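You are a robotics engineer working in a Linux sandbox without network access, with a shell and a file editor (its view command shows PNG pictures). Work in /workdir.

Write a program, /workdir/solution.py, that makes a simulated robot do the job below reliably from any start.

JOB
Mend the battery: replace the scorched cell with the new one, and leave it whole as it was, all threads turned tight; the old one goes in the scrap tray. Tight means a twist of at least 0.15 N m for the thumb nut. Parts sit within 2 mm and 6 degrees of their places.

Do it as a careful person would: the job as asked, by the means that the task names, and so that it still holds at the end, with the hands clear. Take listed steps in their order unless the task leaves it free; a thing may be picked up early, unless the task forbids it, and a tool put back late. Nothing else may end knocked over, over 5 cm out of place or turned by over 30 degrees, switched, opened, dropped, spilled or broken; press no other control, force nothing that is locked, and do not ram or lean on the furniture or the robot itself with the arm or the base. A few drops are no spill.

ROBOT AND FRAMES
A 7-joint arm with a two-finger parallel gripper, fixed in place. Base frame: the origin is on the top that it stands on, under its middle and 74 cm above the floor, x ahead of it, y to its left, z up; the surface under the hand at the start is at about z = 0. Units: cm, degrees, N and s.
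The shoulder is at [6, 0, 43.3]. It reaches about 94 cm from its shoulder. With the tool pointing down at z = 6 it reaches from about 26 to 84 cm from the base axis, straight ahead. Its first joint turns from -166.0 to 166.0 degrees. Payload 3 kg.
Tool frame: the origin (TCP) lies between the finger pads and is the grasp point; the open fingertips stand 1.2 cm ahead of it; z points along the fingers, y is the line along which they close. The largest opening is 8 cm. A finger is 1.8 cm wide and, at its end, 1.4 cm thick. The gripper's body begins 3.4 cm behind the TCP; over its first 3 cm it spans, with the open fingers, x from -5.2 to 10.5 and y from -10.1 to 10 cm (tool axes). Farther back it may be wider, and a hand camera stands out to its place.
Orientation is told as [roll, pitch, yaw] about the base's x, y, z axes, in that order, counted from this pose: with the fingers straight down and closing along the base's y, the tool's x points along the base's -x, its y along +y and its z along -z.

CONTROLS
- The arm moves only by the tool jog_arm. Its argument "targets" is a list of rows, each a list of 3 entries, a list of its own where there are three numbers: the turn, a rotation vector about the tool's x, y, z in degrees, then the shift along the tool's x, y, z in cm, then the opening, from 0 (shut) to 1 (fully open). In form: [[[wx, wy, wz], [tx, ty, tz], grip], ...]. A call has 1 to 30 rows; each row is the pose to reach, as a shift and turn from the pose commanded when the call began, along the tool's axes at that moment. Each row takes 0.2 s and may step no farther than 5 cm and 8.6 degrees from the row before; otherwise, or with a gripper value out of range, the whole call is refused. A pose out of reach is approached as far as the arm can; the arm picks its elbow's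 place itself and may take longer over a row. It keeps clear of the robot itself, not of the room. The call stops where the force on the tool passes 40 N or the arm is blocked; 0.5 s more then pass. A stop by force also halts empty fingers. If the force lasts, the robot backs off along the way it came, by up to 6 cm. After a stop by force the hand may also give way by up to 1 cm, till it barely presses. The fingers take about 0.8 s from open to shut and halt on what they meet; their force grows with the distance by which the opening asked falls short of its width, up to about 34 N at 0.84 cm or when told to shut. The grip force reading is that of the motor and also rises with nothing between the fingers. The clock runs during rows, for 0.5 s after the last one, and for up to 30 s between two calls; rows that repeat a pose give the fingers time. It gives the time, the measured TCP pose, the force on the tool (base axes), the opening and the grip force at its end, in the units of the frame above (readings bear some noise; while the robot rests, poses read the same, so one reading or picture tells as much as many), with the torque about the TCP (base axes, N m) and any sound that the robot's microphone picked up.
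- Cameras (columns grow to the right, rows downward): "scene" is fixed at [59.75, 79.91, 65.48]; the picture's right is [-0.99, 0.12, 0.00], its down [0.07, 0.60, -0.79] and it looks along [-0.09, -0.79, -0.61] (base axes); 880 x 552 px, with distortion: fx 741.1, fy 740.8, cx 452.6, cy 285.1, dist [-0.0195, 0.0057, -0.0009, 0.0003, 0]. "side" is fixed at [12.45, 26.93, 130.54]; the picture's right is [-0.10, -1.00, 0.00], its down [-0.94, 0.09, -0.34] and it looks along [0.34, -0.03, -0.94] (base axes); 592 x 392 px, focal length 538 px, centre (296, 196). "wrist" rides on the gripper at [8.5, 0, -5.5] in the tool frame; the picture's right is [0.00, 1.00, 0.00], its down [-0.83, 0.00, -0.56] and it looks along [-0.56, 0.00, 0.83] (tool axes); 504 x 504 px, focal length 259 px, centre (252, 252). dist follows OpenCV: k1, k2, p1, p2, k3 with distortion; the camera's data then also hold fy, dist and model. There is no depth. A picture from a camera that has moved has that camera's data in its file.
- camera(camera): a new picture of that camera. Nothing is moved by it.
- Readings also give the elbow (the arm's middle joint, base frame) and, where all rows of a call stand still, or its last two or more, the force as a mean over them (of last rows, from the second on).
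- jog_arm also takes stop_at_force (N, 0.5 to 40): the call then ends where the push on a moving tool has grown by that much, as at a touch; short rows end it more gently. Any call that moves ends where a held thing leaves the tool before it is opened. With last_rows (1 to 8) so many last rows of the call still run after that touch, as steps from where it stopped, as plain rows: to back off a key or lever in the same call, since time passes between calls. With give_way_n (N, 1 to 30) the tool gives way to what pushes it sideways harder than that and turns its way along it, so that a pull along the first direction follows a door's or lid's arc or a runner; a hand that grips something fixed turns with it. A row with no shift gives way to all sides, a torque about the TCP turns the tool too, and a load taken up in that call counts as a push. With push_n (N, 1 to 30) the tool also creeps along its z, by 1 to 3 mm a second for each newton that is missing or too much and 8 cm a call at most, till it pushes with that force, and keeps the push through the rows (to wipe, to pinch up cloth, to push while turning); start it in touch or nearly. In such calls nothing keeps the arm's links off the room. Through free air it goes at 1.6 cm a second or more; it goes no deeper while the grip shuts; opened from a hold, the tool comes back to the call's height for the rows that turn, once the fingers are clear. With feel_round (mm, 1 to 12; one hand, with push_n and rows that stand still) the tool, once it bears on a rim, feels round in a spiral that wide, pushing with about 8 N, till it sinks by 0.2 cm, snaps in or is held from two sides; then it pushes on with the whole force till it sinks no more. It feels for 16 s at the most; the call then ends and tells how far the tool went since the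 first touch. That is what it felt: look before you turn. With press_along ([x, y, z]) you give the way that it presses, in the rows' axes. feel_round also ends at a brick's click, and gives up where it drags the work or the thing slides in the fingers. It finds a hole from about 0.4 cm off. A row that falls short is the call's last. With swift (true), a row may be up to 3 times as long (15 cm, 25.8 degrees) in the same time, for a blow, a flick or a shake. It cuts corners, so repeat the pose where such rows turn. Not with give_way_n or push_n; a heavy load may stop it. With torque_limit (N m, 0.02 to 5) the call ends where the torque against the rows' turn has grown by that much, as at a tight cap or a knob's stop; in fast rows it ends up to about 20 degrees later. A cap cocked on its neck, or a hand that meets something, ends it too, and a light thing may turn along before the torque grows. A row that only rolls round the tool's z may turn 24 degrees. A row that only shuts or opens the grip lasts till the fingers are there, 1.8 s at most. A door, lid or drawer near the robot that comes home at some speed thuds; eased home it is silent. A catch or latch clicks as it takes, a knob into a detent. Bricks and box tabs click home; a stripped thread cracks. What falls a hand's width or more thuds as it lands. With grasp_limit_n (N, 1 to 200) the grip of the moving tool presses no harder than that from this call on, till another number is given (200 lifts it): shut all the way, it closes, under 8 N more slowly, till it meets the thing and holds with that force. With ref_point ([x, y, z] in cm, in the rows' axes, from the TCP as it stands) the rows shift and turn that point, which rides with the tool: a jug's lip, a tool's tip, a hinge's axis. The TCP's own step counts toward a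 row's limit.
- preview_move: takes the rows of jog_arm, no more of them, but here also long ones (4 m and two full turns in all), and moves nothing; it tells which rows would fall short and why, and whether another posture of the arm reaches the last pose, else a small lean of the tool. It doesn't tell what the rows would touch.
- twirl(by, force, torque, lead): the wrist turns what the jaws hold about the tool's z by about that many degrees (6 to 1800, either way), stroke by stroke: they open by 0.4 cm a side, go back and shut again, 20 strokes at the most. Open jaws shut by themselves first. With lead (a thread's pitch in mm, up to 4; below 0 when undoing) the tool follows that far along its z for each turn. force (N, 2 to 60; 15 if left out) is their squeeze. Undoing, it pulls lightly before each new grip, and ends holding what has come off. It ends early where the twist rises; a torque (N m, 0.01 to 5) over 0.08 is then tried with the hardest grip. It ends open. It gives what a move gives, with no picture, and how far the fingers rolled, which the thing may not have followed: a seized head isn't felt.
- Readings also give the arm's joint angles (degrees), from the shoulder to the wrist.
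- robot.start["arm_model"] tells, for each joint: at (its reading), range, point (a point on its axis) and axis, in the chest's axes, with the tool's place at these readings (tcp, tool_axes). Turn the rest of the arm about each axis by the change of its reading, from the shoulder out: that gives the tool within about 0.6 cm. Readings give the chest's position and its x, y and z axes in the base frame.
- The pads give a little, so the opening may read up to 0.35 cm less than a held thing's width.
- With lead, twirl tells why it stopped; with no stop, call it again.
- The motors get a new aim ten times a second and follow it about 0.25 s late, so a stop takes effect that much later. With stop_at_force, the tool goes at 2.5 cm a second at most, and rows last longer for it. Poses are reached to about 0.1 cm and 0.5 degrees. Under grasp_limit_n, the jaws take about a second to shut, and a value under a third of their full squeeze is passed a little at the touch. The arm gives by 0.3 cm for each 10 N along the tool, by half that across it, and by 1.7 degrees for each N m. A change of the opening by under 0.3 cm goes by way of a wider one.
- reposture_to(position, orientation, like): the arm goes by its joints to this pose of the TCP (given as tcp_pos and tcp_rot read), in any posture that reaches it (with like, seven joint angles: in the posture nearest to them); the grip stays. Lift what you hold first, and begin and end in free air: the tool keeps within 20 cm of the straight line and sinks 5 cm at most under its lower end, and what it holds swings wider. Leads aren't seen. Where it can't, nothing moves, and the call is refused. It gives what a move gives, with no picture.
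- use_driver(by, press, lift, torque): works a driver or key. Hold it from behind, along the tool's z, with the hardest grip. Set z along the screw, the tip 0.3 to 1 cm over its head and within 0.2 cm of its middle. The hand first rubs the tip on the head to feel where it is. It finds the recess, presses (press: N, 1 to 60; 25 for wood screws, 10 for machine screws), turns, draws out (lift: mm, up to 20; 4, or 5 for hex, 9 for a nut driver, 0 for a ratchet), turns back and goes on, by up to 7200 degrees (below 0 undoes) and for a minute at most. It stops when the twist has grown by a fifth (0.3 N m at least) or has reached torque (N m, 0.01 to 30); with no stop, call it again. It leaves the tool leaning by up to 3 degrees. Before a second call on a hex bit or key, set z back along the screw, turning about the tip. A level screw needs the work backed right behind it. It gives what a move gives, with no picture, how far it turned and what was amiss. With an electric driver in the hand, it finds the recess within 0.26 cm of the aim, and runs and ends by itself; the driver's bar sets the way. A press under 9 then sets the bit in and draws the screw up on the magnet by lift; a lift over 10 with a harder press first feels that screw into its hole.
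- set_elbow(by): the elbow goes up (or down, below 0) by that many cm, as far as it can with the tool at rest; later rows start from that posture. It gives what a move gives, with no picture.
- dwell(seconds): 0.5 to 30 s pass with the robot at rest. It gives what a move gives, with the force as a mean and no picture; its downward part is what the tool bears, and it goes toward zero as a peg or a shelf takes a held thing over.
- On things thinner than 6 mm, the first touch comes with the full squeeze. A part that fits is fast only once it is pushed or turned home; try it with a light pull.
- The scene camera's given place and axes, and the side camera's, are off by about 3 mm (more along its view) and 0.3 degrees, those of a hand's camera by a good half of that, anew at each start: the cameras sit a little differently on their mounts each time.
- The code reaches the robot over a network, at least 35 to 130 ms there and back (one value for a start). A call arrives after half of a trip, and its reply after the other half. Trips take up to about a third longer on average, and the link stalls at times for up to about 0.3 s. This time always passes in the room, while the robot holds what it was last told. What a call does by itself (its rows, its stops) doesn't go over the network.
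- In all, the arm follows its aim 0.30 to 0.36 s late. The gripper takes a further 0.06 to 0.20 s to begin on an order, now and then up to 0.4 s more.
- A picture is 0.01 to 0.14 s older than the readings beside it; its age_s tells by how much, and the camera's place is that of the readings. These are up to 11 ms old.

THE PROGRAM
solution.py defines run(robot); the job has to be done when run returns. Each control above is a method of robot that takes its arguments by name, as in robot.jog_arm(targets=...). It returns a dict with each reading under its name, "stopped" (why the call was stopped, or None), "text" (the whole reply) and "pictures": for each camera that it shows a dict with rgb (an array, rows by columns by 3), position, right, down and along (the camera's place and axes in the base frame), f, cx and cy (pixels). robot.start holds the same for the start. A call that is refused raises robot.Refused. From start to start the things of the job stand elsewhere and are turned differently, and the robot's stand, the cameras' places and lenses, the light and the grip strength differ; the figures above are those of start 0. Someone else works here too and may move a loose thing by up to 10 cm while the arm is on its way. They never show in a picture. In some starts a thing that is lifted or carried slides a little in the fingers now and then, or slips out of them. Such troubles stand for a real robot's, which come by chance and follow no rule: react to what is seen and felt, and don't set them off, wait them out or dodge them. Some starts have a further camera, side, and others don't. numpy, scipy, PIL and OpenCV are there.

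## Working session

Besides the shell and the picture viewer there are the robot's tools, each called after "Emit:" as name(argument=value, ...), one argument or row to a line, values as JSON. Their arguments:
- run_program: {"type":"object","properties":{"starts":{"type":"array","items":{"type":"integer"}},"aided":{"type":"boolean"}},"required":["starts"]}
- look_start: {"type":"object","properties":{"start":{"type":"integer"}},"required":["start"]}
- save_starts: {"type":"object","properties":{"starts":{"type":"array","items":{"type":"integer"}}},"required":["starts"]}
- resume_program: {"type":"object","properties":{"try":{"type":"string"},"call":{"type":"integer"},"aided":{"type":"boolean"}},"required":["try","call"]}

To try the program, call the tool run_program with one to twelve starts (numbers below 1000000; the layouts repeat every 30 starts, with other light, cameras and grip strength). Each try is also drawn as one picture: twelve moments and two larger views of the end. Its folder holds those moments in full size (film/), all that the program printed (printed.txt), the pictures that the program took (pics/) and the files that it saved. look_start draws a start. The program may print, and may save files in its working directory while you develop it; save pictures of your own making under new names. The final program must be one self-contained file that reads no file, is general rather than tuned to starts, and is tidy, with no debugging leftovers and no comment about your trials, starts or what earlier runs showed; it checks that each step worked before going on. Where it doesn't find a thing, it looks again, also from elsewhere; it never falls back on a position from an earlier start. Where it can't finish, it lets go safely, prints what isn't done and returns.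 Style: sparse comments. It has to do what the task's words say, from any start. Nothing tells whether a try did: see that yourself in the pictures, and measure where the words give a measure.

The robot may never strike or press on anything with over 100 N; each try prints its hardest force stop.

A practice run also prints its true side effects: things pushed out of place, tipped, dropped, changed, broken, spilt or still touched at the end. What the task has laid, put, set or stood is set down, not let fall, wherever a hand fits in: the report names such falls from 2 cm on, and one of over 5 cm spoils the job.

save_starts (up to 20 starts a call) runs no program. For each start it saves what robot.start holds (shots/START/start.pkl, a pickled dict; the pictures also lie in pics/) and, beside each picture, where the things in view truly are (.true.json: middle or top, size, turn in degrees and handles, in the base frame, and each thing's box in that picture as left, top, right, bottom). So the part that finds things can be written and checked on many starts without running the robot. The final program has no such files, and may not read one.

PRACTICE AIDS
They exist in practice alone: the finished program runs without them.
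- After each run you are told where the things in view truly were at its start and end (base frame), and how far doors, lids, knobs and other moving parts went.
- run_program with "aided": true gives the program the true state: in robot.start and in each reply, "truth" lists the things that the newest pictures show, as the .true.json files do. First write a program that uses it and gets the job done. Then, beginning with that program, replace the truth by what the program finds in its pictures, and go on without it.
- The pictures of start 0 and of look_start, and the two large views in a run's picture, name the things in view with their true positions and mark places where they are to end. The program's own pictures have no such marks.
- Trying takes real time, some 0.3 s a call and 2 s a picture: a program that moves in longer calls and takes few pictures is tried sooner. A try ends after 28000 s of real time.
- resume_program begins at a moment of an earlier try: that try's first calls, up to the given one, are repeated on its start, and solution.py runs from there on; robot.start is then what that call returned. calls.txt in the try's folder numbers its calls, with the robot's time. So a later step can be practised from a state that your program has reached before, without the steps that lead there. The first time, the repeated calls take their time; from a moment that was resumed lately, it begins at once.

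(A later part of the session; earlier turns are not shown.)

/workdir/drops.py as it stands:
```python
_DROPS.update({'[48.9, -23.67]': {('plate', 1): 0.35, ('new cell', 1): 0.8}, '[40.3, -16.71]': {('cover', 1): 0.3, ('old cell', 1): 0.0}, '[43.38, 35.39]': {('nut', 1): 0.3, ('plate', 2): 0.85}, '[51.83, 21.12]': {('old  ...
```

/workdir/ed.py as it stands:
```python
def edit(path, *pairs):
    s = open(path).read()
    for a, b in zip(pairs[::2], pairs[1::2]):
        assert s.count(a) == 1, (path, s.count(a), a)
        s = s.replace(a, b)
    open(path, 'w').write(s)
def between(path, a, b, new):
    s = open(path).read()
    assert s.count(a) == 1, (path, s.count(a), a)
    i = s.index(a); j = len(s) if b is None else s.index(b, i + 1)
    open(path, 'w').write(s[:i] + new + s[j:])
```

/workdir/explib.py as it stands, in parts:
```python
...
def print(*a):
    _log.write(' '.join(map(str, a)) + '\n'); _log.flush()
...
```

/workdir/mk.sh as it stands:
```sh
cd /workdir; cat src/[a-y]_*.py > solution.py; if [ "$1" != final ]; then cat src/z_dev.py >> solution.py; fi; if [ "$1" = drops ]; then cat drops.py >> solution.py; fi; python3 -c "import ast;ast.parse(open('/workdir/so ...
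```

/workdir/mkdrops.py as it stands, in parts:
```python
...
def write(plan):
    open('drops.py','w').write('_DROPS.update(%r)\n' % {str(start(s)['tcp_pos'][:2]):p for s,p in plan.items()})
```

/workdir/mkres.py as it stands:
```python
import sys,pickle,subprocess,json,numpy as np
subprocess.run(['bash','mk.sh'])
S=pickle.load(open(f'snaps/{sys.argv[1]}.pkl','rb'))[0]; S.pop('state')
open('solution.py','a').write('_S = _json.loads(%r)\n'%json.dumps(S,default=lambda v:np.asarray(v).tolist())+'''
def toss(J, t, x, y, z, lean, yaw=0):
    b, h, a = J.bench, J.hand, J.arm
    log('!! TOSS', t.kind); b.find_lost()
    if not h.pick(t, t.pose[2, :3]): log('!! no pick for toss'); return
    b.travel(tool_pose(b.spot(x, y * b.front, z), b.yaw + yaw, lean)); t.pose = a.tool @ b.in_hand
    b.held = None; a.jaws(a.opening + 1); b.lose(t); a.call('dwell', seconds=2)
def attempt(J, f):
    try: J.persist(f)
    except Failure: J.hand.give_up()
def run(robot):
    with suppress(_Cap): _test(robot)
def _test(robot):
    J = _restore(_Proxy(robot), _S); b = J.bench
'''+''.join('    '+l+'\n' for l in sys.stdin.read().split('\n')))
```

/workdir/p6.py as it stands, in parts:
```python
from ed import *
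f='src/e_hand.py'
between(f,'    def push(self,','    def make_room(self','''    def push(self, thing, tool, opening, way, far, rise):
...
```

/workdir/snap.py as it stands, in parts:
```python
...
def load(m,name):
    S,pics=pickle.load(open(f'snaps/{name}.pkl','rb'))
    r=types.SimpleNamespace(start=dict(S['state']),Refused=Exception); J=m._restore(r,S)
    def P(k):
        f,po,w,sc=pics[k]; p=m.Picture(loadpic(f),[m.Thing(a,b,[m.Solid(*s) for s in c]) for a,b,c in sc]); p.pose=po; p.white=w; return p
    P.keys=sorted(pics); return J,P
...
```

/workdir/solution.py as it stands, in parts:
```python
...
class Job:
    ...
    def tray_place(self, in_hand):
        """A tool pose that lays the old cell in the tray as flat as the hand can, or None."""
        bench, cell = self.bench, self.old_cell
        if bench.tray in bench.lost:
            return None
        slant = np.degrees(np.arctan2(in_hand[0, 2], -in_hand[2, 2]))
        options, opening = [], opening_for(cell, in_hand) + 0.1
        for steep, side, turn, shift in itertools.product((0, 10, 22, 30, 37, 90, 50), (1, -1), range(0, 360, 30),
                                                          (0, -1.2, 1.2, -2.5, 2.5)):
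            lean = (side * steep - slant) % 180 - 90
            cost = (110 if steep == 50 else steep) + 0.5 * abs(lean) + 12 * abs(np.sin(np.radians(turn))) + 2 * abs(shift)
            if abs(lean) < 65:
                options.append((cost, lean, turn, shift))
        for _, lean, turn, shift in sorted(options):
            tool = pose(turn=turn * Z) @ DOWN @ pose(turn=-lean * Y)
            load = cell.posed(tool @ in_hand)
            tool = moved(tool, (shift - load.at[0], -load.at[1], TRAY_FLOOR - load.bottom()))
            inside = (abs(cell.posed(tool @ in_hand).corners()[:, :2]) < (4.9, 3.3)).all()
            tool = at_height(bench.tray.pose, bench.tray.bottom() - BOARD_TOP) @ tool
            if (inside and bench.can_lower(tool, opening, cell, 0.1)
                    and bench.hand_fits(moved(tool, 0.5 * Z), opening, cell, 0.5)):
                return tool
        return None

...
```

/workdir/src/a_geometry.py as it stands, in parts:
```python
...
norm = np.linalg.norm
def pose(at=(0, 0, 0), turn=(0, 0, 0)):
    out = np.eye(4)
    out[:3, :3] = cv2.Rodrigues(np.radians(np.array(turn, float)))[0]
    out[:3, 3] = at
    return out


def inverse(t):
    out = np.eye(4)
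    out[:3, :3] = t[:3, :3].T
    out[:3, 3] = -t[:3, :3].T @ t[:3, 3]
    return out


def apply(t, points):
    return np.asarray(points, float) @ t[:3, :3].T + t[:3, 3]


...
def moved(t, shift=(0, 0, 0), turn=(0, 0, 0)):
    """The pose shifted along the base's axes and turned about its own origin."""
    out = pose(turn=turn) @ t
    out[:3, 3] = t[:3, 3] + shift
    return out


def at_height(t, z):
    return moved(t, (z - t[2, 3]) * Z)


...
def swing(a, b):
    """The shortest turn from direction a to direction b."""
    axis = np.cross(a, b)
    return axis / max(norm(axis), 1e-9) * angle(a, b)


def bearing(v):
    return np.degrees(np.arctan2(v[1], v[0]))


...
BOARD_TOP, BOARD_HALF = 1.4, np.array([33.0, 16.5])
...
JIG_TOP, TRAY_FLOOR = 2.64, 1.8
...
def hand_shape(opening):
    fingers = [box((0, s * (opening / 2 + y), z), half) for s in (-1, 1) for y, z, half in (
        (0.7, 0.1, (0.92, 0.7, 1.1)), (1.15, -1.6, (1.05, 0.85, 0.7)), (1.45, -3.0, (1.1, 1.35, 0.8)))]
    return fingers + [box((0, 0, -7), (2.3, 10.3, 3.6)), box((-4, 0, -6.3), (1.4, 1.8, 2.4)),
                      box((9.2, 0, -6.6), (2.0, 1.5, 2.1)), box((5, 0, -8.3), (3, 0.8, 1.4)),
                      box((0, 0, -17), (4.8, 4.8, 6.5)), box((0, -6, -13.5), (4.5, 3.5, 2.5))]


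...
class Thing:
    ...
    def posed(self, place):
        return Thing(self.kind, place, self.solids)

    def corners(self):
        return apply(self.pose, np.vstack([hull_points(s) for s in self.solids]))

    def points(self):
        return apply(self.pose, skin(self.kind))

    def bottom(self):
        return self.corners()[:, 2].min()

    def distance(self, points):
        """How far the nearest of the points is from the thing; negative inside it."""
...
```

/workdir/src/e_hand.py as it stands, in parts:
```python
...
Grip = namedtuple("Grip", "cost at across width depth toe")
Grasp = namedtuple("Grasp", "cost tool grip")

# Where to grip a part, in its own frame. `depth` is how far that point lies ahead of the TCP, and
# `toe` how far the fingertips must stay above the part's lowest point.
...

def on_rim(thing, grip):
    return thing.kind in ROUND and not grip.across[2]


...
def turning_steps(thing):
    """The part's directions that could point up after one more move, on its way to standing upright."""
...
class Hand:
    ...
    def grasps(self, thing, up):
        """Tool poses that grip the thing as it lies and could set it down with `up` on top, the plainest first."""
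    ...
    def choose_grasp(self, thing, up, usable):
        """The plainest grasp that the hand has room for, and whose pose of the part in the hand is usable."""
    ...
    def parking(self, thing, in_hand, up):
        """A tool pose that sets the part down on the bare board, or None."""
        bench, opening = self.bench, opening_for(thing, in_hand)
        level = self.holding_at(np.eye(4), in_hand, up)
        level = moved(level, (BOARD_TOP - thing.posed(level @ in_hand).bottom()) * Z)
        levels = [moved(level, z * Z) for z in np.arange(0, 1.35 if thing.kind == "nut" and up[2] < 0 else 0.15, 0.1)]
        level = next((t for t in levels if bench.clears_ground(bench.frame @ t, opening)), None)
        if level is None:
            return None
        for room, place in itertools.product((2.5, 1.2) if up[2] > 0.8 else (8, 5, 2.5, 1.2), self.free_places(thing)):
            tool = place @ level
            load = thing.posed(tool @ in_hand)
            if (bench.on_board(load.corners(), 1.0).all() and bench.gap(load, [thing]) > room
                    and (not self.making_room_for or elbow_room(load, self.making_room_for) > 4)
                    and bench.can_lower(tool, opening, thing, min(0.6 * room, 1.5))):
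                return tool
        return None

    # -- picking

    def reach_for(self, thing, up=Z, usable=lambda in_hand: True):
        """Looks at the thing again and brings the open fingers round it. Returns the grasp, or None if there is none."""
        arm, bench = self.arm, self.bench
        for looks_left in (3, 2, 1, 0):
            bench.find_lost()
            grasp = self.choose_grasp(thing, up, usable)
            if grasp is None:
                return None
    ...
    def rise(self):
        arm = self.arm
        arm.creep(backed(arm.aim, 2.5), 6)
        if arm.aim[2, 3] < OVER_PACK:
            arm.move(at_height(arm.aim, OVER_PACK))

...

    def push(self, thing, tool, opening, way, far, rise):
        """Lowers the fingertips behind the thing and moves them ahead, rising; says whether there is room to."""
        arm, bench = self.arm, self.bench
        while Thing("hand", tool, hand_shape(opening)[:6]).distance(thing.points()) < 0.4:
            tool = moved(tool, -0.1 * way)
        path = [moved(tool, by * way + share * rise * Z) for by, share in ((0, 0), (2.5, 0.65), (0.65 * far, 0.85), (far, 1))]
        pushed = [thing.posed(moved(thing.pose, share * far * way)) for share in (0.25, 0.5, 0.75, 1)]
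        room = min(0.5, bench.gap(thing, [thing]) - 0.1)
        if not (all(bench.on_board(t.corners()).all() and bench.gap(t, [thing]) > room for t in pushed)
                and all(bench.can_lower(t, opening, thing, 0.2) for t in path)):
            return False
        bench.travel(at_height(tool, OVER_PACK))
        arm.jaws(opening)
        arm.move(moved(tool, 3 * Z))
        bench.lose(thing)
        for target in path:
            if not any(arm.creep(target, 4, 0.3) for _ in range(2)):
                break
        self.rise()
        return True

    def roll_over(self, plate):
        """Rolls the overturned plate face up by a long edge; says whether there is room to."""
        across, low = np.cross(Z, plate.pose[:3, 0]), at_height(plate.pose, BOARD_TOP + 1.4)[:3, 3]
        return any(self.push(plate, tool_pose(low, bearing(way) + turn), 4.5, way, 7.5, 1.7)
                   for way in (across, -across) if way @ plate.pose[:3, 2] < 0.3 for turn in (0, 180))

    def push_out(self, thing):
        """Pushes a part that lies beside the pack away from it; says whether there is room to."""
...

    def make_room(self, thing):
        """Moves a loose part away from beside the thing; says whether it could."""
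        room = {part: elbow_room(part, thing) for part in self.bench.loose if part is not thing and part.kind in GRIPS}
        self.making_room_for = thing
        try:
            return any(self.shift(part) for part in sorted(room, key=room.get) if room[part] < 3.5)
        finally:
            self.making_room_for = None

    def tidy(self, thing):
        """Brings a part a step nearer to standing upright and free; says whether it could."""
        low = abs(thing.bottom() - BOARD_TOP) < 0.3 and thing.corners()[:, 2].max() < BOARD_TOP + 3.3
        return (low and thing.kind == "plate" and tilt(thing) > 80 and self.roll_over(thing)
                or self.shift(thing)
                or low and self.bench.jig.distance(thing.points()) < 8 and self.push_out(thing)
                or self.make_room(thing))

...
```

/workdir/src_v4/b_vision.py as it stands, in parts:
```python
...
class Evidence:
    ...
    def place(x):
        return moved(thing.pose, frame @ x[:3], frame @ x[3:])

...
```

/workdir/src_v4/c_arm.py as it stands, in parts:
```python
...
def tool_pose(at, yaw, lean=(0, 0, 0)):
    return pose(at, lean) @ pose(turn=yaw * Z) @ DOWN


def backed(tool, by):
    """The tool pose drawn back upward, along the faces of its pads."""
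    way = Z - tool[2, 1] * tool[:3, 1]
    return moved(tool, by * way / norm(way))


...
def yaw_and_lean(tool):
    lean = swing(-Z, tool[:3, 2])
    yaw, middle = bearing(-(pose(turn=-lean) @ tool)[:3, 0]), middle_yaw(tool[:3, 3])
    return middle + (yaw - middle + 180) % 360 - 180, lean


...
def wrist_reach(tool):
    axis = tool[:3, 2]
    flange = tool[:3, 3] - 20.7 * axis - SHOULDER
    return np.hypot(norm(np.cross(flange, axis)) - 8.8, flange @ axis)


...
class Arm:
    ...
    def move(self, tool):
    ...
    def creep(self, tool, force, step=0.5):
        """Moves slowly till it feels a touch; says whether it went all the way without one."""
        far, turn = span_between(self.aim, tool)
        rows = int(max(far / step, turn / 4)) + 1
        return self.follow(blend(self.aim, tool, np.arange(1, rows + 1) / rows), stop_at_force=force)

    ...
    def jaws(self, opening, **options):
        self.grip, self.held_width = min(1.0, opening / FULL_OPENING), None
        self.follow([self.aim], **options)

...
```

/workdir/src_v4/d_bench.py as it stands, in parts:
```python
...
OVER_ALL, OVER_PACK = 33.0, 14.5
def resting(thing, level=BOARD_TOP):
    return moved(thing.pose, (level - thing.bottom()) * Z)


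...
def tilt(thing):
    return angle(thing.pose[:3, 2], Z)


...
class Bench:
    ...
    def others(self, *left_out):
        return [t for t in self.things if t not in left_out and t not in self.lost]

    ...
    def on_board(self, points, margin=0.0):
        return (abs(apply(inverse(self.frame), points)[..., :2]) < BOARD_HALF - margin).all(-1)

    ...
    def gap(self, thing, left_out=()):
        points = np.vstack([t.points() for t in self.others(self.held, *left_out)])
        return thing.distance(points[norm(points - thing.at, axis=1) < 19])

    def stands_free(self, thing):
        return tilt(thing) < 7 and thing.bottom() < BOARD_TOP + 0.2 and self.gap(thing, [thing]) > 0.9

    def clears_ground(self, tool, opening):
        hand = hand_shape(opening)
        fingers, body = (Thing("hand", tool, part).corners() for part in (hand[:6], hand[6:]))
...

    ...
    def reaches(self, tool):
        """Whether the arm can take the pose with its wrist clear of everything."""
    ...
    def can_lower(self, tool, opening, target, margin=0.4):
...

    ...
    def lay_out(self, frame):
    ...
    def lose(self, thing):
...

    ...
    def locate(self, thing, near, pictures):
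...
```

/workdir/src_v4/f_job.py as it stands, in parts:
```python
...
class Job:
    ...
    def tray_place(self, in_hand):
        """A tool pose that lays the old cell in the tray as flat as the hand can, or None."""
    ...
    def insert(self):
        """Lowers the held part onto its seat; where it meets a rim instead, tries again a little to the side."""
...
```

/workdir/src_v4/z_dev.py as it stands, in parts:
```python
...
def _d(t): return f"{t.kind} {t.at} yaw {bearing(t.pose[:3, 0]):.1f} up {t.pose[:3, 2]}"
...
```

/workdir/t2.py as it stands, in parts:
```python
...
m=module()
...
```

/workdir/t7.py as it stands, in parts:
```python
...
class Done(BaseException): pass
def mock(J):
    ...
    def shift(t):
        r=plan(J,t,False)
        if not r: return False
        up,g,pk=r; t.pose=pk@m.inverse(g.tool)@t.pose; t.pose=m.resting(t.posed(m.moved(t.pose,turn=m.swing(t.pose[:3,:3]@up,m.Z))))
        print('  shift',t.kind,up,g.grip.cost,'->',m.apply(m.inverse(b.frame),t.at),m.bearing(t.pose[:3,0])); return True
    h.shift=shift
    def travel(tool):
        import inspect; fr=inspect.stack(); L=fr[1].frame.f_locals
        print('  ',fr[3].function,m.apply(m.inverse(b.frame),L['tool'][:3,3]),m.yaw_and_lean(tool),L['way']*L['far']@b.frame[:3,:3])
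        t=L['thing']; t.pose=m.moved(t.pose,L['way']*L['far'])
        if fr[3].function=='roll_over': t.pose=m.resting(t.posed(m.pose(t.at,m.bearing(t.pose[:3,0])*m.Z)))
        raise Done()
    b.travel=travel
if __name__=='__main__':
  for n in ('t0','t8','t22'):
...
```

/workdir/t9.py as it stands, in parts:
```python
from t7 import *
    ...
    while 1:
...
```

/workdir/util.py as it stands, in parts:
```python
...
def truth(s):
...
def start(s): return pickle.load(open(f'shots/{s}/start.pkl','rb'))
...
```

```bash
cd /workdir && cat > p7.py <<'E'
from ed import *
f='src/e_hand.py'
between(f,'    def push(self,','    def make_room(self','''    def push(self, thing, stroke):
        """Makes the stroke, if there is one, and says so."""
        arm = self.arm
        if stroke is None:
            return False
        self.bench.travel(at_height(stroke.path[0], OVER_PACK))
        arm.jaws(stroke.opening)
        arm.move(moved(stroke.path[0], 3 * Z))
        self.bench.lose(thing)
        for tool in stroke.path:
            if not any(arm.creep(tool, 4, 0.3) for _ in range(2)):
                break
        self.rise()
        return True

''')
edit(f,'''    # -- picking
''','''    def stroke(self, thing, place, tool, opening, way, far, rise):
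        """A rising push with the fingertips from behind a part at this place, or None if there is no room for it."""
        bench, lying = self.bench, thing.posed(place)
        while Thing("hand", tool, hand_shape(opening)[:6]).distance(lying.points()) < 0.4:
            tool = moved(tool, -0.1 * way)
        path = [moved(tool, by * way + up * rise * Z) for by, up in ((0, 0), (2.5, 0.65), (0.65 * far, 0.85), (far, 1))]
        pushed = [thing.posed(moved(place, share * far * way)) for share in (0.25, 0.5, 0.75, 1)]
        room = min(0.5, bench.gap(lying, [thing]) - 0.1)
        if (all(bench.on_board(t.corners()).all() and bench.gap(t, [thing]) > room for t in pushed)
                and all(bench.can_lower(t, opening, thing, 0.2) for t in path)):
            return Stroke(opening, path)
        return None

    def rolling(self, plate, place):
        """A stroke against a long edge that rolls the overturned plate face up, or None."""
        across, low = np.cross(Z, place[:3, 0]), at_height(place, BOARD_TOP + 1.4)[:3, 3]
        return first(self.stroke(plate, place, tool_pose(low, bearing(way) + turn), 4.5, way, 7.5, 1.7)
                     for way in (across, -across) if way @ place[:3, 2] < 0.3 for turn in (0, 180))

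    def pushing_out(self, thing):
        """A stroke that moves a part away from beside the pack, or None. An overhanging finger would wedge it."""
        bench, top = self.bench, thing.corners()[:, 2].max()
        along, out = (bench.frame[:3, :2] * np.sign(apply(inverse(bench.frame), thing.at)[:2])).T
        ways = [np.cos(aside) * out + np.sin(aside) * along for aside in np.radians((0, 30, -30, 60, 88))]
        tools = [tool_pose(thing.at, bearing(out) + turn, lean * np.cross(Z, out)) @ pose(-1.2 * Z)
                 for turn, lean in ((180, 0), (0, 0), (180, 20), (0, 25), (0, 38))]
        return first(self.stroke(thing, thing.pose, resting(Thing("hand", tool, hand_shape(0)[:6]), z), 0, way, far,
                                 min(top - z - 0.2, 1))
                     for way, far, z, tool in itertools.product(ways, (9, 5), (BOARD_TOP + 0.2, JIG_TOP + 0.25), tools)
                     if z < top - 0.4 and tool[:3, 2] @ way > -0.05)

    # -- picking
''',
'self.roll_over(thing)','self.push(thing, self.rolling(thing, thing.pose))','self.push_out(thing)','self.push(thing, self.pushing_out(thing))',
'''Grasp = namedtuple("Grasp", "cost tool grip")
''','''Grasp = namedtuple("Grasp", "cost tool grip")
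Stroke = namedtuple("Stroke", "opening path")
''',
'def on_rim(','''def first(options):
    return next((option for option in options if option is not None), None)


def on_rim(''',
'''min(0.6 * room, 1.5))):
                return tool''','''min(0.6 * room, 1.5))
                    and (thing.kind != "plate" or up[2] > 0.2 or room < 2 or self.rolling(thing, load.pose))):
                return tool''')
s=open('t7.py').read()
a=s.index('    def travel(tool)'); b=s.index("if __name__")
s=s[:a]+'''    def push(t,st):
        if st is None: return False
        d=(st.path[-1][:3,3]-st.path[0][:3,3])*(1,1,0); t.pose=m.moved(t.pose,d)
        print('  ','roll' if st.opening else 'push',d@b.frame[:3,:3])
        if st.opening: t.pose=m.resting(t.posed(m.pose(t.at,m.bearing(t.pose[:3,0])*m.Z)))
        return True
    h.push=push
'''+s[b:]
s=s.replace("m.swing(t.pose[:3,:3]@up,m.Z)","m.swing(t.pose[:3,:3]@(m.Z if up[2]>.4 else up),m.Z)")
open('t7.py','w').write(s)
E
python3 p7.py; grep -n "first" src/*.py | grep -v '"""\|"' | cut -c1-140; bash mk.sh; timeout 550 python3 t9.py 0 25 | grep -v ': ok'
```

```text
src/c_arm.py:146:        for first in range(0, len(path), 21):
src/c_arm.py:147:            part = path[first:first + 21]
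src/d_bench.py:164:    # -- the first look
src/e_hand.py:27:def first(options):
src/e_hand.py:164:        return first(self.stroke(plate, place, tool_pose(low, bearing(way) + turn), 4.5, way, 7.5, 1.7)
src/f_job.py:4:# Heights above its seat at which a part first comes between others, meets its studs or well, and counts as
src/f_job.py:106:            first, second = np.argsort(green)[:2]
src/f_job.py:107:            if green[second] - green[first] > 0.25:
src/f_job.py:111:        self.old_cell = self.cells[first]
src/f_job.py:113:        self.seats[self.old_cell] = self.seats[bench.new_cell] = (first - 2) * WELL_PITCH
src/f_job.py:114:        votes = [white_ring(cell, [picture]) * (-1) ** abs(i - first) for i, cell in enumerate(self.cells) if i != first]
src/z_dev.py:75:        first = int(plan[key, _count[key]] * (len(k['targets']) - 4))
src/z_dev.py:76:        w, t, _ = k['targets'][first]
src/z_dev.py:77:        k['targets'] = k['targets'][:first] + [[w, t, (b.arm.opening + 0.6) / 8] for _ in range(4)]
t22 [-3.13 -5.09] up [ 0.09 -0.94 -0.33]: FAIL ['shift nut', 'shift cover'] [-3.13 -5.09]
s24 [-0.04 -8.77] up [ 0.  0. -1.]: LOOP ['push', 'shift plate', 'shift plate', 'shift plate', 'shift plate', 'shift plate', 'shift plate', 'shift plate', 'shift plate'] [-12.    4.5]
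t22 [-5.09 -8.32] up [ 0. -0. -1.]: FAIL ['shift nut', 'shift nut', 'shift cover'] [-5.09 -8.32]
s24 [ 1.82 -5.24] up [ 0.  0. -1.]: LOOP ['push', 'shift plate', 'shift plate', 'shift plate', 'shift plate', 'shift plate', 'shift plate', 'shift plate', 'shift plate'] [24. -6.]
```

```bash
cd /workdir && python3 - <<'E'
from ed import *
edit('src/e_hand.py','def first(options)','def first_of(options)',
'''        return first(self.stroke(plate, place, tool_pose(low, bearing(way) + turn), 4.5, way, 7.5, 1.7)
                     for''','''        return first_of(self.stroke(plate, place, tool_pose(low, bearing(way) + turn), 4.5, way, 7.5, 1.7)
                        for''',
'''        return first(self.stroke(thing, thing.pose, resting(Thing("hand", tool, hand_shape(0)[:6]), z), 0, way, far,
                                 min(top - z - 0.2, 1))
                     for way, far, z, tool in itertools.product(ways, (9, 5), (BOARD_TOP + 0.2, JIG_TOP + 0.25), tools)
                     if''','''        return first_of(self.stroke(thing, thing.pose, resting(Thing("hand", tool, hand_shape(0)[:6]), z), 0, way, far,
                                    min(top - z - 0.2, 1))
                        for way, far, z, tool in itertools.product(ways, (9, 5), (BOARD_TOP + 0.2, JIG_TOP + 0.25), tools)
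                        if''')
E
bash mk.sh; python3 t2.py 2>&1 | cut -c1-220; for s in s24 s25 s26c; do python3 -c "
import pickle;S,p=pickle.load(open('snaps/$s.pkl','rb'));print(max(p),S['state']['time'],S['lost'],p[max(p)][0])"; done; grep -l "FOUND plate.*-0.33\]" runs/*/log.txt
```

```text
s21 True old cell [63.09 10.88  2.31] yaw -53.1 up [-0.6  0.8  0. ] 0.8 s
   plan up [1. 0. 0.] turn 0 Grip(cost=0, at=(0, 0, 2.6), across=array([0., 1., 0.]), width=1.82, depth=0.35, toe=0.15) lean (np.float64(-53.080816964625285), array([ 0.,  0., -0.])) cam up 0.00 park [38.47 11.03  2.75] 
   4.3 s
s23 False cover [53.8  26.66  8.54] yaw 25.5 up [0.19 0.65 0.73] 3.1 s
   plan up [0. 0. 1.] turn 43 Grip(cost=0, at=(0, 0, 2), across=array([0., 1., 0.]), width=3.8, depth=0.3, toe=0.3) lean (np.float64(41.435145077892315), array([-22.75, -12.96,   0.  ])) cam up 0.09 park [58.03 41.14  6.
   0.5 s
s24 True plate [55.68 30.13  2.18] yaw -3.3 up [0.03 0.52 0.85] 2.9 s
   no plan
   0.5 s
s25 True plate [50.29 18.09  2.54] yaw 57.8 up [ 0.8  -0.5  -0.33] 2.7 s
   no plan
   0.4 s
s26a True cover [60.38 26.27  4.84] yaw 58.9 up [-0.84  0.47 -0.26] 3.0 s
   plan up [-1.  0.  0.] turn 84 Grip(cost=0, at=(-6.9, -1.3, 0), across=array([0., 0., 1.]), width=6.5, depth=0.3, toe=0.3) lean (np.float64(63.779242287493844), array([ 14.1 , -24.47,   0.  ])) cam up -0.39 park [57.54
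   0.3 s
s26b True cover [58.5  28.41  8.82] yaw -143.9 up [-0.13  0.99 -0.  ] 2.1 s
   plan up [0. 0. 1.] turn 90 Grip(cost=12, at=(-4, 0, 2), across=array([0., 1., 0.]), width=3.8, depth=0.3, toe=0.3) lean (np.float64(97.75743605640253), array([-49.54,  -6.75,   0.  ])) cam up 0.77 park [57.37 34.78  6
   1.2 s
s26c True plate [66.71 25.08  8.46] yaw 45.0 up [-0.  0.  1.] 2.8 s
   plan up [0. 0. 1.] turn 0 Grip(cost=40, at=(0, 0, 1.2), across=array([1., 0., 0.]), width=2.8, depth=0.55, toe=0.33) lean (np.float64(135.03190468165621), array([-0.17, -0.08,  0.  ])) cam up 0.00 park [61.51 13.43  3
   0.7 s
s28 True nut [62.98 24.53  2.11] yaw -167.5 up [ 0.  0. -1.] 2.0 s
   plan up [-0.21  0.94 -0.28] turn 74 Grip(cost=0, at=(0, 0, 0.235), across=array([0., 1., 0.]), width=2.25, depth=0.485, toe=0.13) lean (np.float64(89.9768343121367), array([-40.  ,   0.02,   0.  ])) cam up 0.64 park [
   0.6 s
170 611.1 [] runs/018_start24/pics/189_wrist.png
176 593.8 [9] runs/018_start25/pics/193_wrist.png
238 687.8 [] runs/018_start26/pics/254_wrist.png
runs/020_start8/log.txt
runs/024_start8/log.txt
runs/025_start8/log.txt
```

```bash
cd /workdir && cat > t10.py <<'E'
from t7 import *
for n,ks,near in (('s24',(164,166,170,160),(55,30,2)),('s25',(170,172,176,166),(50,17,2))):
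    J,P=load(m,n); b=J.bench; t=J.plate
    b.locate(t,np.array(near,float),[P(k) for k in ks]); b.lost=[]; mock(J)
    print(n,m._d(t),m.apply(m.inverse(b.frame),t.at),b.front,t.bottom(),t.corners()[:,2].max())
    print([(x.kind,m.apply(m.inverse(b.frame),x.at)[:2]) for x in b.things if x in b.loose or x.kind=='ring'])
    for i in range(7):
        if b.stands_free(t): print('  ok'); break
        if not J.hand.tidy(t): print('  FAIL'); break
E
python3 t10.py
```

```text
s24 plate [55.68 30.13  2.18] yaw -3.3 up [0.03 0.52 0.85] [10.72  1.41  2.18] 1.0 1.48499946918569 3.591957909139313
[('cover', array([15.93, 10.42])), ('nut', array([-2.02,  8.94])), ('nut', array([ 3.89, 10.56])), ('tray', array([-21.8 ,  -4.95])), ('new cell', array([13.99,  1.23])), ('ring', array([19.13, -9.  ])), ('ring', array([19.07, -2.01])), ('plate', array([10.72,  1.41]))]
  shift new cell [0. 0. 1.] 0.0 -> [26.    6.    4.65] 150.05284114171536
  shift plate [-0.   -0.34  0.94] 40 -> [14.   -7.5   1.53] -44.93688298918357
  ok
s25 plate [50.29 18.09  2.54] yaw 57.8 up [ 0.8  -0.5  -0.33] [-1.69  6.71  2.54] 1.0 1.4000481147451183 3.6846318139575356
[('cover', array([ 9.99, 11.93])), ('nut', array([-4.06, 10.45])), ('nut', array([12.04,  6.02])), ('tray', array([-21.83,  -5.09])), ('new cell', array([  3.58, -10.72])), ('ring', array([19.22, -9.09])), ('ring', array([19.1 , -2.01])), ('plate', array([-1.69,  6.71]))]
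  shift cover [0. 0. 1.] 0 -> [24.   13.5   4.65] 44.84750088422927
   push [-5.    0.17  0.  ]
   push [-8.99  0.31  0.  ]
   roll [-1.68  7.31  0.  ]
  ok
```

```bash
cd /workdir && python3 mkres.py s25 <<< "globals()['_CAP']=300; attempt(J, lambda: J.remove(J.plate))"
```

```text
(no output)
```

Emit:
resume_program(
  try="018_start25",
  call=176,
  aided=true,
)

```text
start 25: the program ran to its end; ended at 993 s after 240 calls; force stops 0; side effects: none; picture: runs/026_start25/film.png
truly, at the start (base frame, cm): new cell middle [66.3, 9.5, 4.7], turned 146.0 degrees; pack cover middle [56.2, 14.5, 7.0], turned -135.0 degrees; thumb nut middle [60.6, 18.9, 11.0], turned -135.0 degrees; thumb nut middle [51.8, 10.1, 11.0], turned -135.0 degrees; pack scrap top [44.5, -4.2, 1.8], turned -135.0 degrees; scrap tray middle [44.5, -4.2, 2.7], turned -135.0 degrees; leaflet middle [76.4, -6.0, 13.3], turned -135.0 degrees; cell holder middle [56.2, 14.5, 6.3], turned -135.0 degrees; grey work board middle [56.2, 14.5, 1.4], turned -135.0 degrees
truly, at the end (base frame, cm): battery cell middle [59.2, 17.5, 5.1], turned -135.0 degrees; battery cell middle [57.7, 16.0, 5.1], turned -135.0 degrees; new cell middle [66.3, 9.5, 4.7], turned 146.0 degrees; battery cell middle [54.6, 13.0, 5.1], turned -135.0 degrees; battery cell middle [53.1, 11.4, 5.1], turned -135.0 degrees; contact plate middle [50.8, 2.8, 2.1], turned -45.0 degrees; pack cover middle [63.7, 41.0, 4.6], turned -135.0 degrees; thumb nut middle [60.5, 27.2, 2.1], turned -47.0 degrees; thumb nut middle [46.0, 19.1, 2.1], turned -48.0 degrees; scorched cell middle [56.1, 14.5, 5.1], turned -135.0 degrees; pack scrap top [44.5, -4.2, 1.8], turned -135.0 degrees; scrap tray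 middle [44.5, -4.2, 2.7], turned -135.0 degrees; cell holder middle [56.1, 14.5, 6.3], turned -135.0 degrees; grey work board middle [56.2, 14.5, 1.4], turned -135.0 degrees; leaflet middle [76.4, -6.0, 13.3], turned -135.0 degrees
```

```bash
cd /workdir && grep -n "push/cr\|FOUND\|!!\|TRUTH contact\|# take\|seated" runs/026_start25/log.txt | grep -v "travel\|rise" | cut -c1-180 | head -50
```

```text
13:   TRUTH contact plate [50.7, 17.8, 2.4] yaw -122.0 tilt 110
47:   # search FOUND plate [50.28 18.1   2.54] yaw 57.8 up [ 0.8  -0.5  -0.33] cpu 3.1
64:   # take cover [54.92 30.04  4.65] yaw 44.6 up [-0. -0.  1.] in hand [0.04 0.01 2.31] [-0.04  0.1   0.  ] cpu 0.1
118:62 _test/remove/tidy/push/creep jog_a t 687.1 [56.89, 24.66, 3.0] [-0.1, -20.0, -44.9] op 0.01 Fz 0.1 j [-22, -14, 11] 
119:63 _test/remove/tidy/push/creep jog_a t 689.6 [54.95, 22.86, 3.67] [-0.1, -20.0, -44.9] op 0.01 Fz -0.7 j [-24, -15, 8] 
120:64 _test/remove/tidy/push/creep jog_a t 690.9 [54.49, 22.36, 3.88] [-0.1, -20.0, -44.9] op 0.01 Fz -0.3 j [-24, -15, 7] 
121:65 _test/remove/tidy/push/creep jog_a t 692.8 [53.09, 21.16, 4.02] [-0.1, -20.0, -44.9] op 0.01 Fz 0.3 j [-26, -15, 4] 
129:   TRUTH contact plate [50.5, 17.7, 2.4] yaw -122.0 tilt 110
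162:   # search FOUND plate [50.09 17.92  2.54] yaw 57.9 up [ 0.8  -0.5  -0.33] cpu 3.0
169:101 _test/remove/tidy/push/creep jog_a t 758.5 [56.62, 24.35, 3.02] [0.1, -20.2, -45.3] op 0.0 Fz 0.1 j [-21, -21, 11] 
170:102 _test/remove/tidy/push/creep jog_a t 761.0 [54.77, 22.71, 3.69] [0.1, -20.2, -45.3] op 0.0 Fz 0.3 j [-24, -16, 7] 
171:103 _test/remove/tidy/push/creep jog_a t 762.3 [54.22, 22.1, 3.89] [0.0, -20.2, -45.3] op 0.0 Fz 0.0 j [-25, -16, 6] 
172:104 _test/remove/tidy/push/creep jog_a t 764.3 [52.98, 21.02, 4.05] [0.1, -20.2, -45.3] op 0.0 Fz 0.3 j [-26, -17, 4] 
214:   # search FOUND plate [50.08 17.92  2.54] yaw 57.9 up [ 0.8  -0.5  -0.33] cpu 3.0
221:142 _test/remove/tidy/push/creep jog_a t 832.3 [56.5, 24.48, 3.11] [-0.2, -19.9, -45.0] op 0.0 Fz -0.6 j [-21, -19, 11] 
222:143 _test/remove/tidy/push/creep jog_a t 834.9 [54.72, 22.75, 3.79] [-0.2, -19.9, -44.9] op 0.0 Fz 0.0 j [-23, -20, 8] 
223:144 _test/remove/tidy/push/creep jog_a t 836.2 [54.14, 22.23, 3.93] [-0.2, -19.9, -44.9] op 0.0 Fz -0.5 j [-24, -20, 7] 
224:145 _test/remove/tidy/push/creep jog_a t 838.1 [52.9, 21.15, 4.03] [-0.2, -19.9, -45.0] op 0.0 Fz 0.4 j [-25, -20, 5] 
232:   TRUTH contact plate [50.2, 17.3, 2.4] yaw -121.0 tilt 110
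265:   # search FOUND plate [49.83 17.59  2.54] yaw 58.2 up [ 0.8  -0.5  -0.33] cpu 3.1
271:180 _test/remove/tidy/push/creep jog_a t 898.3 [55.71, 23.72, 4.45] [0.1, 25.2, 135.1] op 0.0 Fz 1.4 j [4, -71, 28] 
272:181 _test/remove/tidy/push/creep jog_a t 900.9 [53.93, 21.86, 4.75] [0.1, 25.1, 135.1] op 0.0 Fz 0.0 j [2, -75, 26] 
273:182 _test/remove/tidy/push/creep jog_a t 904.0 [51.46, 19.68, 4.89] [0.1, 25.1, 135.1] op 0.0 Fz 0.4 j [0, -80, 24] 
274:183 _test/remove/tidy/push/creep jog_a t 906.9 [49.22, 17.6, 5.05] [0.0, 25.1, 135.1] op 0.0 Fz 1.9 j [-2, -86, 22] 
280:   TRUTH contact plate [48.3, 18.4, 2.1] yaw -121.0 tilt 0
313:   # search FOUND plate [48.28 18.39  1.53] yaw 58.4 up [0. 0. 1.] cpu 3.4
329:   # take plate [48.29 18.32  1.53] yaw 58.0 up [-0.  0.  1.] in hand [0.07 0.   1.31] [ 0.06 -1.04  0.  ] cpu 0.1
332:   TRUTH contact plate [48.3, 18.3, 4.5] yaw -121.0 tilt 0
345:   TRUTH contact plate [50.8, 2.8, 12.2] yaw -45.0 tilt 1
356:   TRUTH contact plate [50.9, 2.7, 4.5] yaw -45.0 tilt 1
368:   TRUTH contact plate [50.8, 2.8, 2.1] yaw -45.0 tilt 1
```

```bash
cd /workdir && python3 - <<'E'
from ed import *
edit('src/e_hand.py','''for aside in np.radians((0, 30, -30, 60, 88))]
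''','''for aside in np.radians((0, 30, -30, 60, 88))]
        length = thing.pose[:3, thing.solids[0].half.argmax()]
        if abs(length[2]) < 0.1:
            ways.insert(3, length * np.copysign(1, length @ along))
''')
E
bash mk.sh; cat t6.py; python3 t10.py | tail -7
```

```text
from t2 import *
for s in range(int(sys.argv[1]),30,2):
    T=truth(s); J=m.Job(types.SimpleNamespace(start=start(s))); b=J.bench; h=J.hand
    if s==0: print(list(T))
    if 'pack cover' not in T: print(s,'no truth'); continue
    c=T['pack cover'][0]; b.lay_out(m.pose((*c['centre'][:2],0),45*m.Z))
    def th(kind,name):
        return [m.Thing(kind,m.pose(t['centre'],t['yaw']*m.Z)) for k in T if name in k for t in T[k]]
    tr=th('tray','tray'); nc=th('new cell','new cell')
    if not nc or not tr: print(s,'missing'); continue
    b.tray=tr[0]; b.new_cell=nc[0]; plate=m.Thing('plate',b.frame@m.pose(8.44*m.Z))
    b.things+=tr+nc+th('ring','ring')+[plate]+[m.Thing('cell',b.frame@m.pose((i*2.15,0,5.05))) for i in range(-2,3)]
    uv=lambda t:'(%3.0f %3.0f|%4.0f)'%(*(m.apply(m.inverse(b.frame),t.at)[:2]*(1,b.front)),m.bearing(t.pose[:3,0])-45)
    out='%2d tray %s new %s:'%(s,uv(b.tray),uv(b.new_cell))
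    for t in b.nuts+[b.cover,plate]:
        g=h.choose_grasp(t,m.Z,lambda ih:True); J.arm.aim=g.tool
        ih=m.inverse(g.tool)@t.pose; t.pose=h.parking(t,ih,m.Z)@ih; out+=' %s %s'%(t.kind[0],uv(t))
    for t in [b.new_cell,plate,b.cover]+b.nuts:
        if t is b.new_cell: b.things.remove(b.things[-3])
        J.seats=dict(zip(b.nuts,(-6.22,6.22)))
        g=h.choose_grasp(t,m.Z,lambda ih:J.can_seat(t,ih)); out+=' -' if g is None else ' %.0f'%g.cost; t.pose=J.seat(t)
    print(out,flush=True)
s25 plate [50.29 18.09  2.54] yaw 57.8 up [ 0.8  -0.5  -0.33] [-1.69  6.71  2.54] 1.0 1.4000481147451183 3.6846318139575356
[('cover', array([ 9.99, 11.93])), ('nut', array([-4.06, 10.45])), ('nut', array([12.04,  6.02])), ('tray', array([-21.83,  -5.09])), ('new cell', array([  3.58, -10.72])), ('ring', array([19.22, -9.09])), ('ring', array([19.1 , -2.01])), ('plate', array([-1.69,  6.71]))]
  shift cover [0. 0. 1.] 0 -> [24.   13.5   4.65] 44.84750088422927
   push [-8.77 -2.01  0.  ]
   push [-8.77 -2.01  0.  ]
   push [-4.87 -1.12  0.  ]
  FAIL
```

```bash
cd /workdir && cat > t11.py <<'E'
from t7 import *
J,P=load(m,'s25'); b=J.bench; t=J.plate; h=J.hand
b.locate(t,np.array((50,17,2.)),[P(k) for k in (170,172,176,166)]); b.lost=[]; mock(J)
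h.tidy(t); h.tidy(t)
def why(tool,op,t):
    hs=m.hand_shape(op); o=[]
    for by in (0,2,4,6):
        T=m.backed(tool,by)
        for nm,part in (('fing',hs[:6]),('body',hs[6:])):
            H=m.Thing('hand',T,part); d,k=min((H.distance(x.points()),x.kind) for x in b.others(t))
            if d<0.32: o.append('%s/%s@%d %.2f'%(nm,k,by,d))
    return o[:2],b.clears_ground(tool,op),b.reaches(tool),b.reaches(m.at_height(tool,16)),['%.0f'%m.wrist_reach(m.at_height(tool,z)) for z in (tool[2,3],12,19)]
for up in m.turning_steps(t):
    print('up',up)
    for g in h.grasps(t,up)[:12]:
        print(g.grip.cost,m.yaw_and_lean(g.tool),why(g.tool,g.grip.width+1.3,t))
E
python3 t11.py | cut -c1-220 | sed 's/np.//g'
```

```text
  shift cover [0. 0. 1.] 0 -> [24.   13.5   4.65] 44.84750088422927
   push [-8.77 -2.01  0.  ]
up [0. 0. 1.]
up [-0.    0.34  0.94]
40 (float64(-32.22948526634116), array([10.32, 16.36, -0.  ])) (['body/holder@0 -1.18', 'body/holder@2 -0.52'], True_, False, True, ['42', '39', '38'])
40 (float64(147.77051473365884), array([10.32, 16.36, -0.  ])) (['body/holder@0 -1.18', 'body/holder@2 -0.52'], True_, False, True, ['42', '39', '38'])
50 (float64(57.77051473365884), array([10.32, 16.36, -0.  ])) (['body/holder@0 -0.14', 'body/holder@2 -0.14'], True_, False, True, ['42', '39', '38'])
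50 (float64(56.061969903634804), array([18.83, 10.76, -0.  ])) (['body/holder@0 -0.10', 'body/holder@2 -0.10'], True_, False, True, ['40', '37', '36'])
50 (float64(59.479059570525095), array([ 1.59, 21.63, -0.  ])) (['body/holder@0 -1.12', 'body/holder@2 -0.77'], True_, False, True, ['44', '42', '41'])
50 (float64(-120.52094042947493), array([ 1.59, 21.63, -0.  ])) (['body/holder@0 -1.12', 'body/holder@2 -0.77'], True_, False, False, ['44', '42', '41'])
50 (float64(237.77051473365884), array([10.32, 16.36, -0.  ])) ([], True_, False, False, ['42', '39', '38'])
50 (float64(236.06196990363475), array([18.83, 10.76, -0.  ])) ([], True_, False, False, ['40', '37', '36'])
up [-0.    0.77  0.64]
40 (float64(-32.22948526634116), array([10.32, 16.36, -0.  ])) (['body/holder@0 -1.18', 'body/holder@2 -0.52'], True_, False, True, ['42', '39', '38'])
40 (float64(147.77051473365884), array([10.32, 16.36, -0.  ])) (['body/holder@0 -1.18', 'body/holder@2 -0.52'], True_, False, True, ['42', '39', '38'])
50 (float64(57.77051473365884), array([10.32, 16.36, -0.  ])) (['body/holder@0 -0.14', 'body/holder@2 -0.14'], True_, False, True, ['42', '39', '38'])
50 (float64(56.061969903634804), array([18.83, 10.76, -0.  ])) (['body/holder@0 -0.10', 'body/holder@2 -0.10'], True_, False, True, ['40', '37', '36'])
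50 (float64(59.479059570525095), array([ 1.59, 21.63, -0.  ])) (['body/holder@0 -1.12', 'body/holder@2 -0.77'], True_, False, True, ['44', '42', '41'])
50 (float64(-120.52094042947493), array([ 1.59, 21.63, -0.  ])) (['body/holder@0 -1.12', 'body/holder@2 -0.77'], True_, False, False, ['44', '42', '41'])
50 (float64(237.77051473365884), array([10.32, 16.36, -0.  ])) ([], True_, False, False, ['42', '39', '38'])
50 (float64(236.06196990363475), array([18.83, 10.76, -0.  ])) ([], True_, False, False, ['40', '37', '36'])
up [-0.    0.91  0.42]
40 (float64(-32.22948526634116), array([10.32, 16.36, -0.  ])) (['body/holder@0 -1.18', 'body/holder@2 -0.52'], True_, False, True, ['42', '39', '38'])
40 (float64(147.77051473365884), array([10.32, 16.36, -0.  ])) (['body/holder@0 -1.18', 'body/holder@2 -0.52'], True_, False, True, ['42', '39', '38'])
50 (float64(57.77051473365884), array([10.32, 16.36, -0.  ])) (['body/holder@0 -0.14', 'body/holder@2 -0.14'], True_, False, True, ['42', '39', '38'])
50 (float64(56.061969903634804), array([18.83, 10.76, -0.  ])) (['body/holder@0 -0.10', 'body/holder@2 -0.10'], True_, False, True, ['40', '37', '36'])
50 (float64(59.479059570525095), array([ 1.59, 21.63, -0.  ])) (['body/holder@0 -1.12', 'body/holder@2 -0.77'], True_, False, True, ['44', '42', '41'])
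50 (float64(237.77051473365884), array([10.32, 16.36, -0.  ])) ([], True_, False, False, ['42', '39', '38'])
50 (float64(-120.52094042947493), array([ 1.59, 21.63, -0.  ])) (['body/holder@0 -1.12', 'body/holder@2 -0.77'], True_, False, False, ['44', '42', '41'])
50 (float64(236.06196990363475), array([18.83, 10.76, -0.  ])) ([], True_, False, False, ['40', '37', '36'])
up [-0.    0.94 -0.33]
40 (float64(-32.22948526634116), array([10.32, 16.36, -0.  ])) (['body/holder@0 -1.18', 'body/holder@2 -0.52'], True_, False, True, ['42', '39', '38'])
40 (float64(147.77051473365884), array([10.32, 16.36, -0.  ])) (['body/holder@0 -1.18', 'body/holder@2 -0.52'], True_, False, True, ['42', '39', '38'])
50 (float64(57.77051473365884), array([10.32, 16.36, -0.  ])) (['body/holder@0 -0.14', 'body/holder@2 -0.14'], True_, False, True, ['42', '39', '38'])
50 (float64(56.061969903634804), array([18.83, 10.76, -0.  ])) (['body/holder@0 -0.10', 'body/holder@2 -0.10'], True_, False, True, ['40', '37', '36'])
50 (float64(59.479059570525095), array([ 1.59, 21.63, -0.  ])) (['body/holder@0 -1.12', 'body/holder@2 -0.77'], True_, False, True, ['44', '42', '41'])
50 (float64(237.77051473365884), array([10.32, 16.36, -0.  ])) ([], True_, False, False, ['42', '39', '38'])
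50 (float64(-120.52094042947493), array([ 1.59, 21.63, -0.  ])) (['body/holder@0 -1.12', 'body/holder@2 -0.77'], True_, False, False, ['44', '42', '41'])
50 (float64(236.06196990363475), array([18.83, 10.76, -0.  ])) ([], True_, False, False, ['40', '37', '36'])
```

```bash
cd /workdir && cat > t12.py <<'E'
from t2 import *
def layout(s):
    T=truth(s); J=m.Job(types.SimpleNamespace(start=start(s))); b=J.bench; h=J.hand
    if 'pack cover' not in T: return
    c=T['pack cover'][0]; b.lay_out(m.pose((*c['centre'][:2],0),45*m.Z))
    def th(kind,name):
        return [m.Thing(kind,m.pose(t['centre'],t['yaw']*m.Z)) for k in T if name in k for t in T[k]]
    tr=th('tray','tray'); nc=th('new cell','new cell')
    if not nc or not tr: return
    b.tray=tr[0]; b.new_cell=nc[0]; J.plate=plate=m.Thing('plate',b.frame@m.pose(8.44*m.Z))
    J.cells=[m.Thing('cell' if i else 'old cell',b.frame@m.pose((i*2.15,0,5.05))) for i in range(-2,3)]
    b.things+=tr+nc+[m.Thing('ring',b.frame@m.pose((19.1,y,2.1))) for y in (-9,-2)]+[plate]+J.cells; J.old_cell=J.cells[2]
    for t in b.nuts+[b.cover,plate]:
        g=h.choose_grasp(t,m.Z,lambda ih:True); J.arm.aim=g.tool
        ih=m.inverse(g.tool)@t.pose; t.pose=h.parking(t,ih,m.Z)@ih
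    b.loose=tr+nc+b.nuts+[b.cover,plate]
    return J
if __name__=='__main__':
  for s in range(int(sys.argv[1]),30,2):
    J=layout(s)
    if not J: print(s,'-'); continue
    b,h,t=J.bench,J.hand,J.old_cell; t0=time.time()
    g=h.choose_grasp(t,m.Z,lambda ih:J.tray_place(ih) is not None); ih=m.inverse(g.tool)@t.pose; p=J.tray_place(ih)
    print(s,'tray',m.apply(m.inverse(b.frame),b.tray.at)[:2],'grasp lean %.0f'%m.norm(m.yaw_and_lean(g.tool)[1]),'steep %.0f'%abs(90-m.tilt(t.posed(p@ih))),'lean %.0f'%m.norm(m.yaw_and_lean(p)[1]),'%.1f s'%(time.time()-t0),flush=True)
E
(python3 t12.py 0 > o0.txt & python3 t12.py 1 > o1.txt; wait); cat o0.txt o1.txt | sort -n
```

```text
0 tray [-21.57  -5.02] grasp lean 0 steep 30 lean 60 0.7 s
1 tray [-21.43  -5.02] grasp lean 0 steep 30 lean 60 0.6 s
2 tray [-21.5   -4.95] grasp lean 0 steep 30 lean 60 0.7 s
3 tray [-8.49  8.63] grasp lean 0 steep 30 lean 60 1.2 s
4 tray [-15.84   0.85] grasp lean 0 steep 30 lean 60 1.1 s
5 tray [-21.57  -5.02] grasp lean 0 steep 30 lean 60 0.8 s
6 tray [-13.93  -3.61] grasp lean 0 steep 90 lean 0 1.8 s
7 -
8 tray [-21.5   -4.95] grasp lean 0 steep 30 lean 60 0.7 s
9 tray [-21.5   -4.95] grasp lean 0 steep 37 lean 53 0.9 s
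10 tray [-6.22 -9.9 ] grasp lean 0 steep 90 lean 0 1.0 s
11 -
12 tray [ -4.45 -10.11] grasp lean 0 steep 90 lean 0 1.0 s
13 -
14 -
15 tray [-21.5   -4.95] grasp lean 0 steep 30 lean 60 0.6 s
16 -
17 -
18 tray [-21.57  -5.02] grasp lean 0 steep 37 lean 53 0.7 s
19 tray [-21.5   -4.95] grasp lean 0 steep 30 lean 60 0.6 s
20 -
21 tray [-21.5   -4.95] grasp lean 0 steep 30 lean 60 0.7 s
22 tray [  3.25 -10.04] grasp lean 0 steep 90 lean 0 0.9 s
23 tray [-21.5   -5.09] grasp lean 0 steep 30 lean 60 0.6 s
24 tray [-21.5   -5.09] grasp lean 0 steep 30 lean 60 0.6 s
25 tray [-21.5   -4.95] grasp lean 0 steep 30 lean 60 0.7 s
26 tray [-21.43  -5.02] grasp lean 0 steep 37 lean 53 0.9 s
27 -
28 tray [-21.5   -4.95] grasp lean 0 steep 30 lean 60 0.7 s
29 tray [ -2.55 -10.18] grasp lean 0 steep 90 lean 0 0.9 s
```

```bash
cd /workdir && cat shots/22/*scene*.true.json 2>/dev/null | head -c 100; ls shots/22 shots/22/pics | head; python3 - <<'E'
from util import *
T=truth(22); print(T['pack scrap'],T['scrap tray'])
E
sed 's/(0, 10, 22, 30, 37, 90, 50)/(0, 10, 22, 30, 37)/' solution.py > /tmp/s.py; cp /tmp/s.py solution.py; sed -i 's/for s in range(int(sys.argv\[1\]),30,2)/for s in map(int,sys.argv[1:])/' t12.py; (timeout 500 python3 t12.py 6 10 29 > o0.txt 2>&1 & timeout 500 python3 t12.py 12 22 > o1.txt 2>&1; wait); cat o0.txt o1.txt; bash mk.sh
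```

```text
shots/22:
pics
start.pkl

shots/22/pics:
000_scene.json
000_scene.png
000_scene.true.json
000_side.json
000_side.png
6 tray [-13.93  -3.61] grasp lean 10 steep 37 lean 43 3.7 s
10 tray [-6.22 -9.9 ] grasp lean 30 steep 37 lean 23 5.0 s
29 tray [ -2.55 -10.18] grasp lean 30 steep 37 lean 23 4.6 s
12 tray [ -4.45 -10.11] grasp lean 20 steep 37 lean 33 2.8 s
22 tray [  3.25 -10.04] grasp lean 30 steep 37 lean 23 4.5 sTraceback (most recent call last):
  File "<stdin>", line 2, in <module>
KeyError: 'pack scrap'
```

```bash
cd /workdir && python3 -c "
import json
d=json.load(open('shots/22/pics/000_scene.true.json'))
d=d['things'] if isinstance(d,dict) else d
for q in d:
    if 'scrap' in q['name']: print(q)
"; grep -h "FOUND old" runs/0{17,18,20}*/log.txt | cut -c1-100; grep -il "fell\|fall" runs/0{17,18,20}*/*.txt | head; ls runs/020_start1
```

```text
{'name': 'pack scrap', 'top': [69.2, 27.4, 1.8], 'size': [11.4, 7.9], 'yaw': -126.0}
{'name': 'scrap tray', 'centre': [69.2, 27.4, 2.7], 'size': [12.0, 8.5, 2.6], 'yaw': -126.0, 'tilt': 0, 'foot_top_z': [1.4, 4.0], 'box': [264, 333, 367, 425]}
   # search FOUND old cell [43.47  9.33  2.73] yaw -52.3 up [-0.97 -0.26  0.01] cpu 4.1
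   # search FOUND old cell [37.87  3.17  2.7 ] yaw 144.9 up [ 0.69  0.72 -0.03] cpu 4.4
   # search FOUND old cell [40.09 12.84  2.75] yaw -74.7 up [ 0.95  0.3  -0.02] cpu 1.6
   # search FOUND old cell [33.48 -1.45  2.74] yaw -11.6 up [-0.26 -0.97 -0.02] cpu 1.5
   # search FOUND old cell [46.85  5.75  2.82] yaw -76.7 up [ 0.96  0.26 -0.01] cpu 1.7
   # search FOUND old cell [39.81 11.87  2.8 ] yaw -52.3 up [ 0.69  0.72 -0.  ] cpu 1.5
   # search FOUND old cell [41.33 -0.37  2.71] yaw -101.9 up [0.21 0.98 0.  ] cpu 1.2
   # search FOUND old cell [61.76 12.66  2.31] yaw -54.0 up [-0.59  0.81  0.  ] cpu 1.3
   # search FOUND old cell [61.82 12.6   2.31] yaw -53.3 up [-0.6  0.8  0. ] cpu 1.3
   # search FOUND old cell [44.1  -4.02  2.71] yaw -105.4 up [0.27 0.96 0.  ] cpu 1.2
   # search FOUND old cell [44.17  2.98  2.71] yaw -103.6 up [-0.24 -0.97 -0.  ] cpu 1.4
   # search FOUND old cell [39.42 -4.    2.71] yaw -104.0 up [-0.24 -0.97 -0.  ] cpu 1.5
   # search FOUND old cell [61.55 23.04  3.96] yaw -75.1 up [-0.62  0.67  0.41] cpu 1.5
   # search FOUND old cell [62.38 18.95  2.71] yaw 87.5 up [ 0.04  1.   -0.  ] cpu 1.5
   # search FOUND old cell [69.39 27.27  5.05] yaw -28.7 up [0. 0. 1.] cpu 1.5
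   # search FOUND old cell [47.23 17.33  2.71] yaw 68.3 up [-0.37 -0.93  0.  ] cpu 1.6
   # search FOUND old cell [59.16 12.63  2.31] yaw 128.0 up [-0.62  0.79 -0.  ] cpu 1.5
   # search FOUND old cell [44.35 10.99  2.71] yaw 34.3 up [-0.83 -0.56  0.  ] cpu 1.5
   # search FOUND old cell [52.65 12.67  5.05] yaw -11.3 up [-0. -0.  1.] cpu 1.5
   # search FOUND old cell [47.78 -0.47  2.71] yaw -105.8 up [-0.27 -0.96 -0.  ] cpu 1.5
calls.txt
film
film.png
log.txt
pics
printed.txt
replies.txt
solution.py
```

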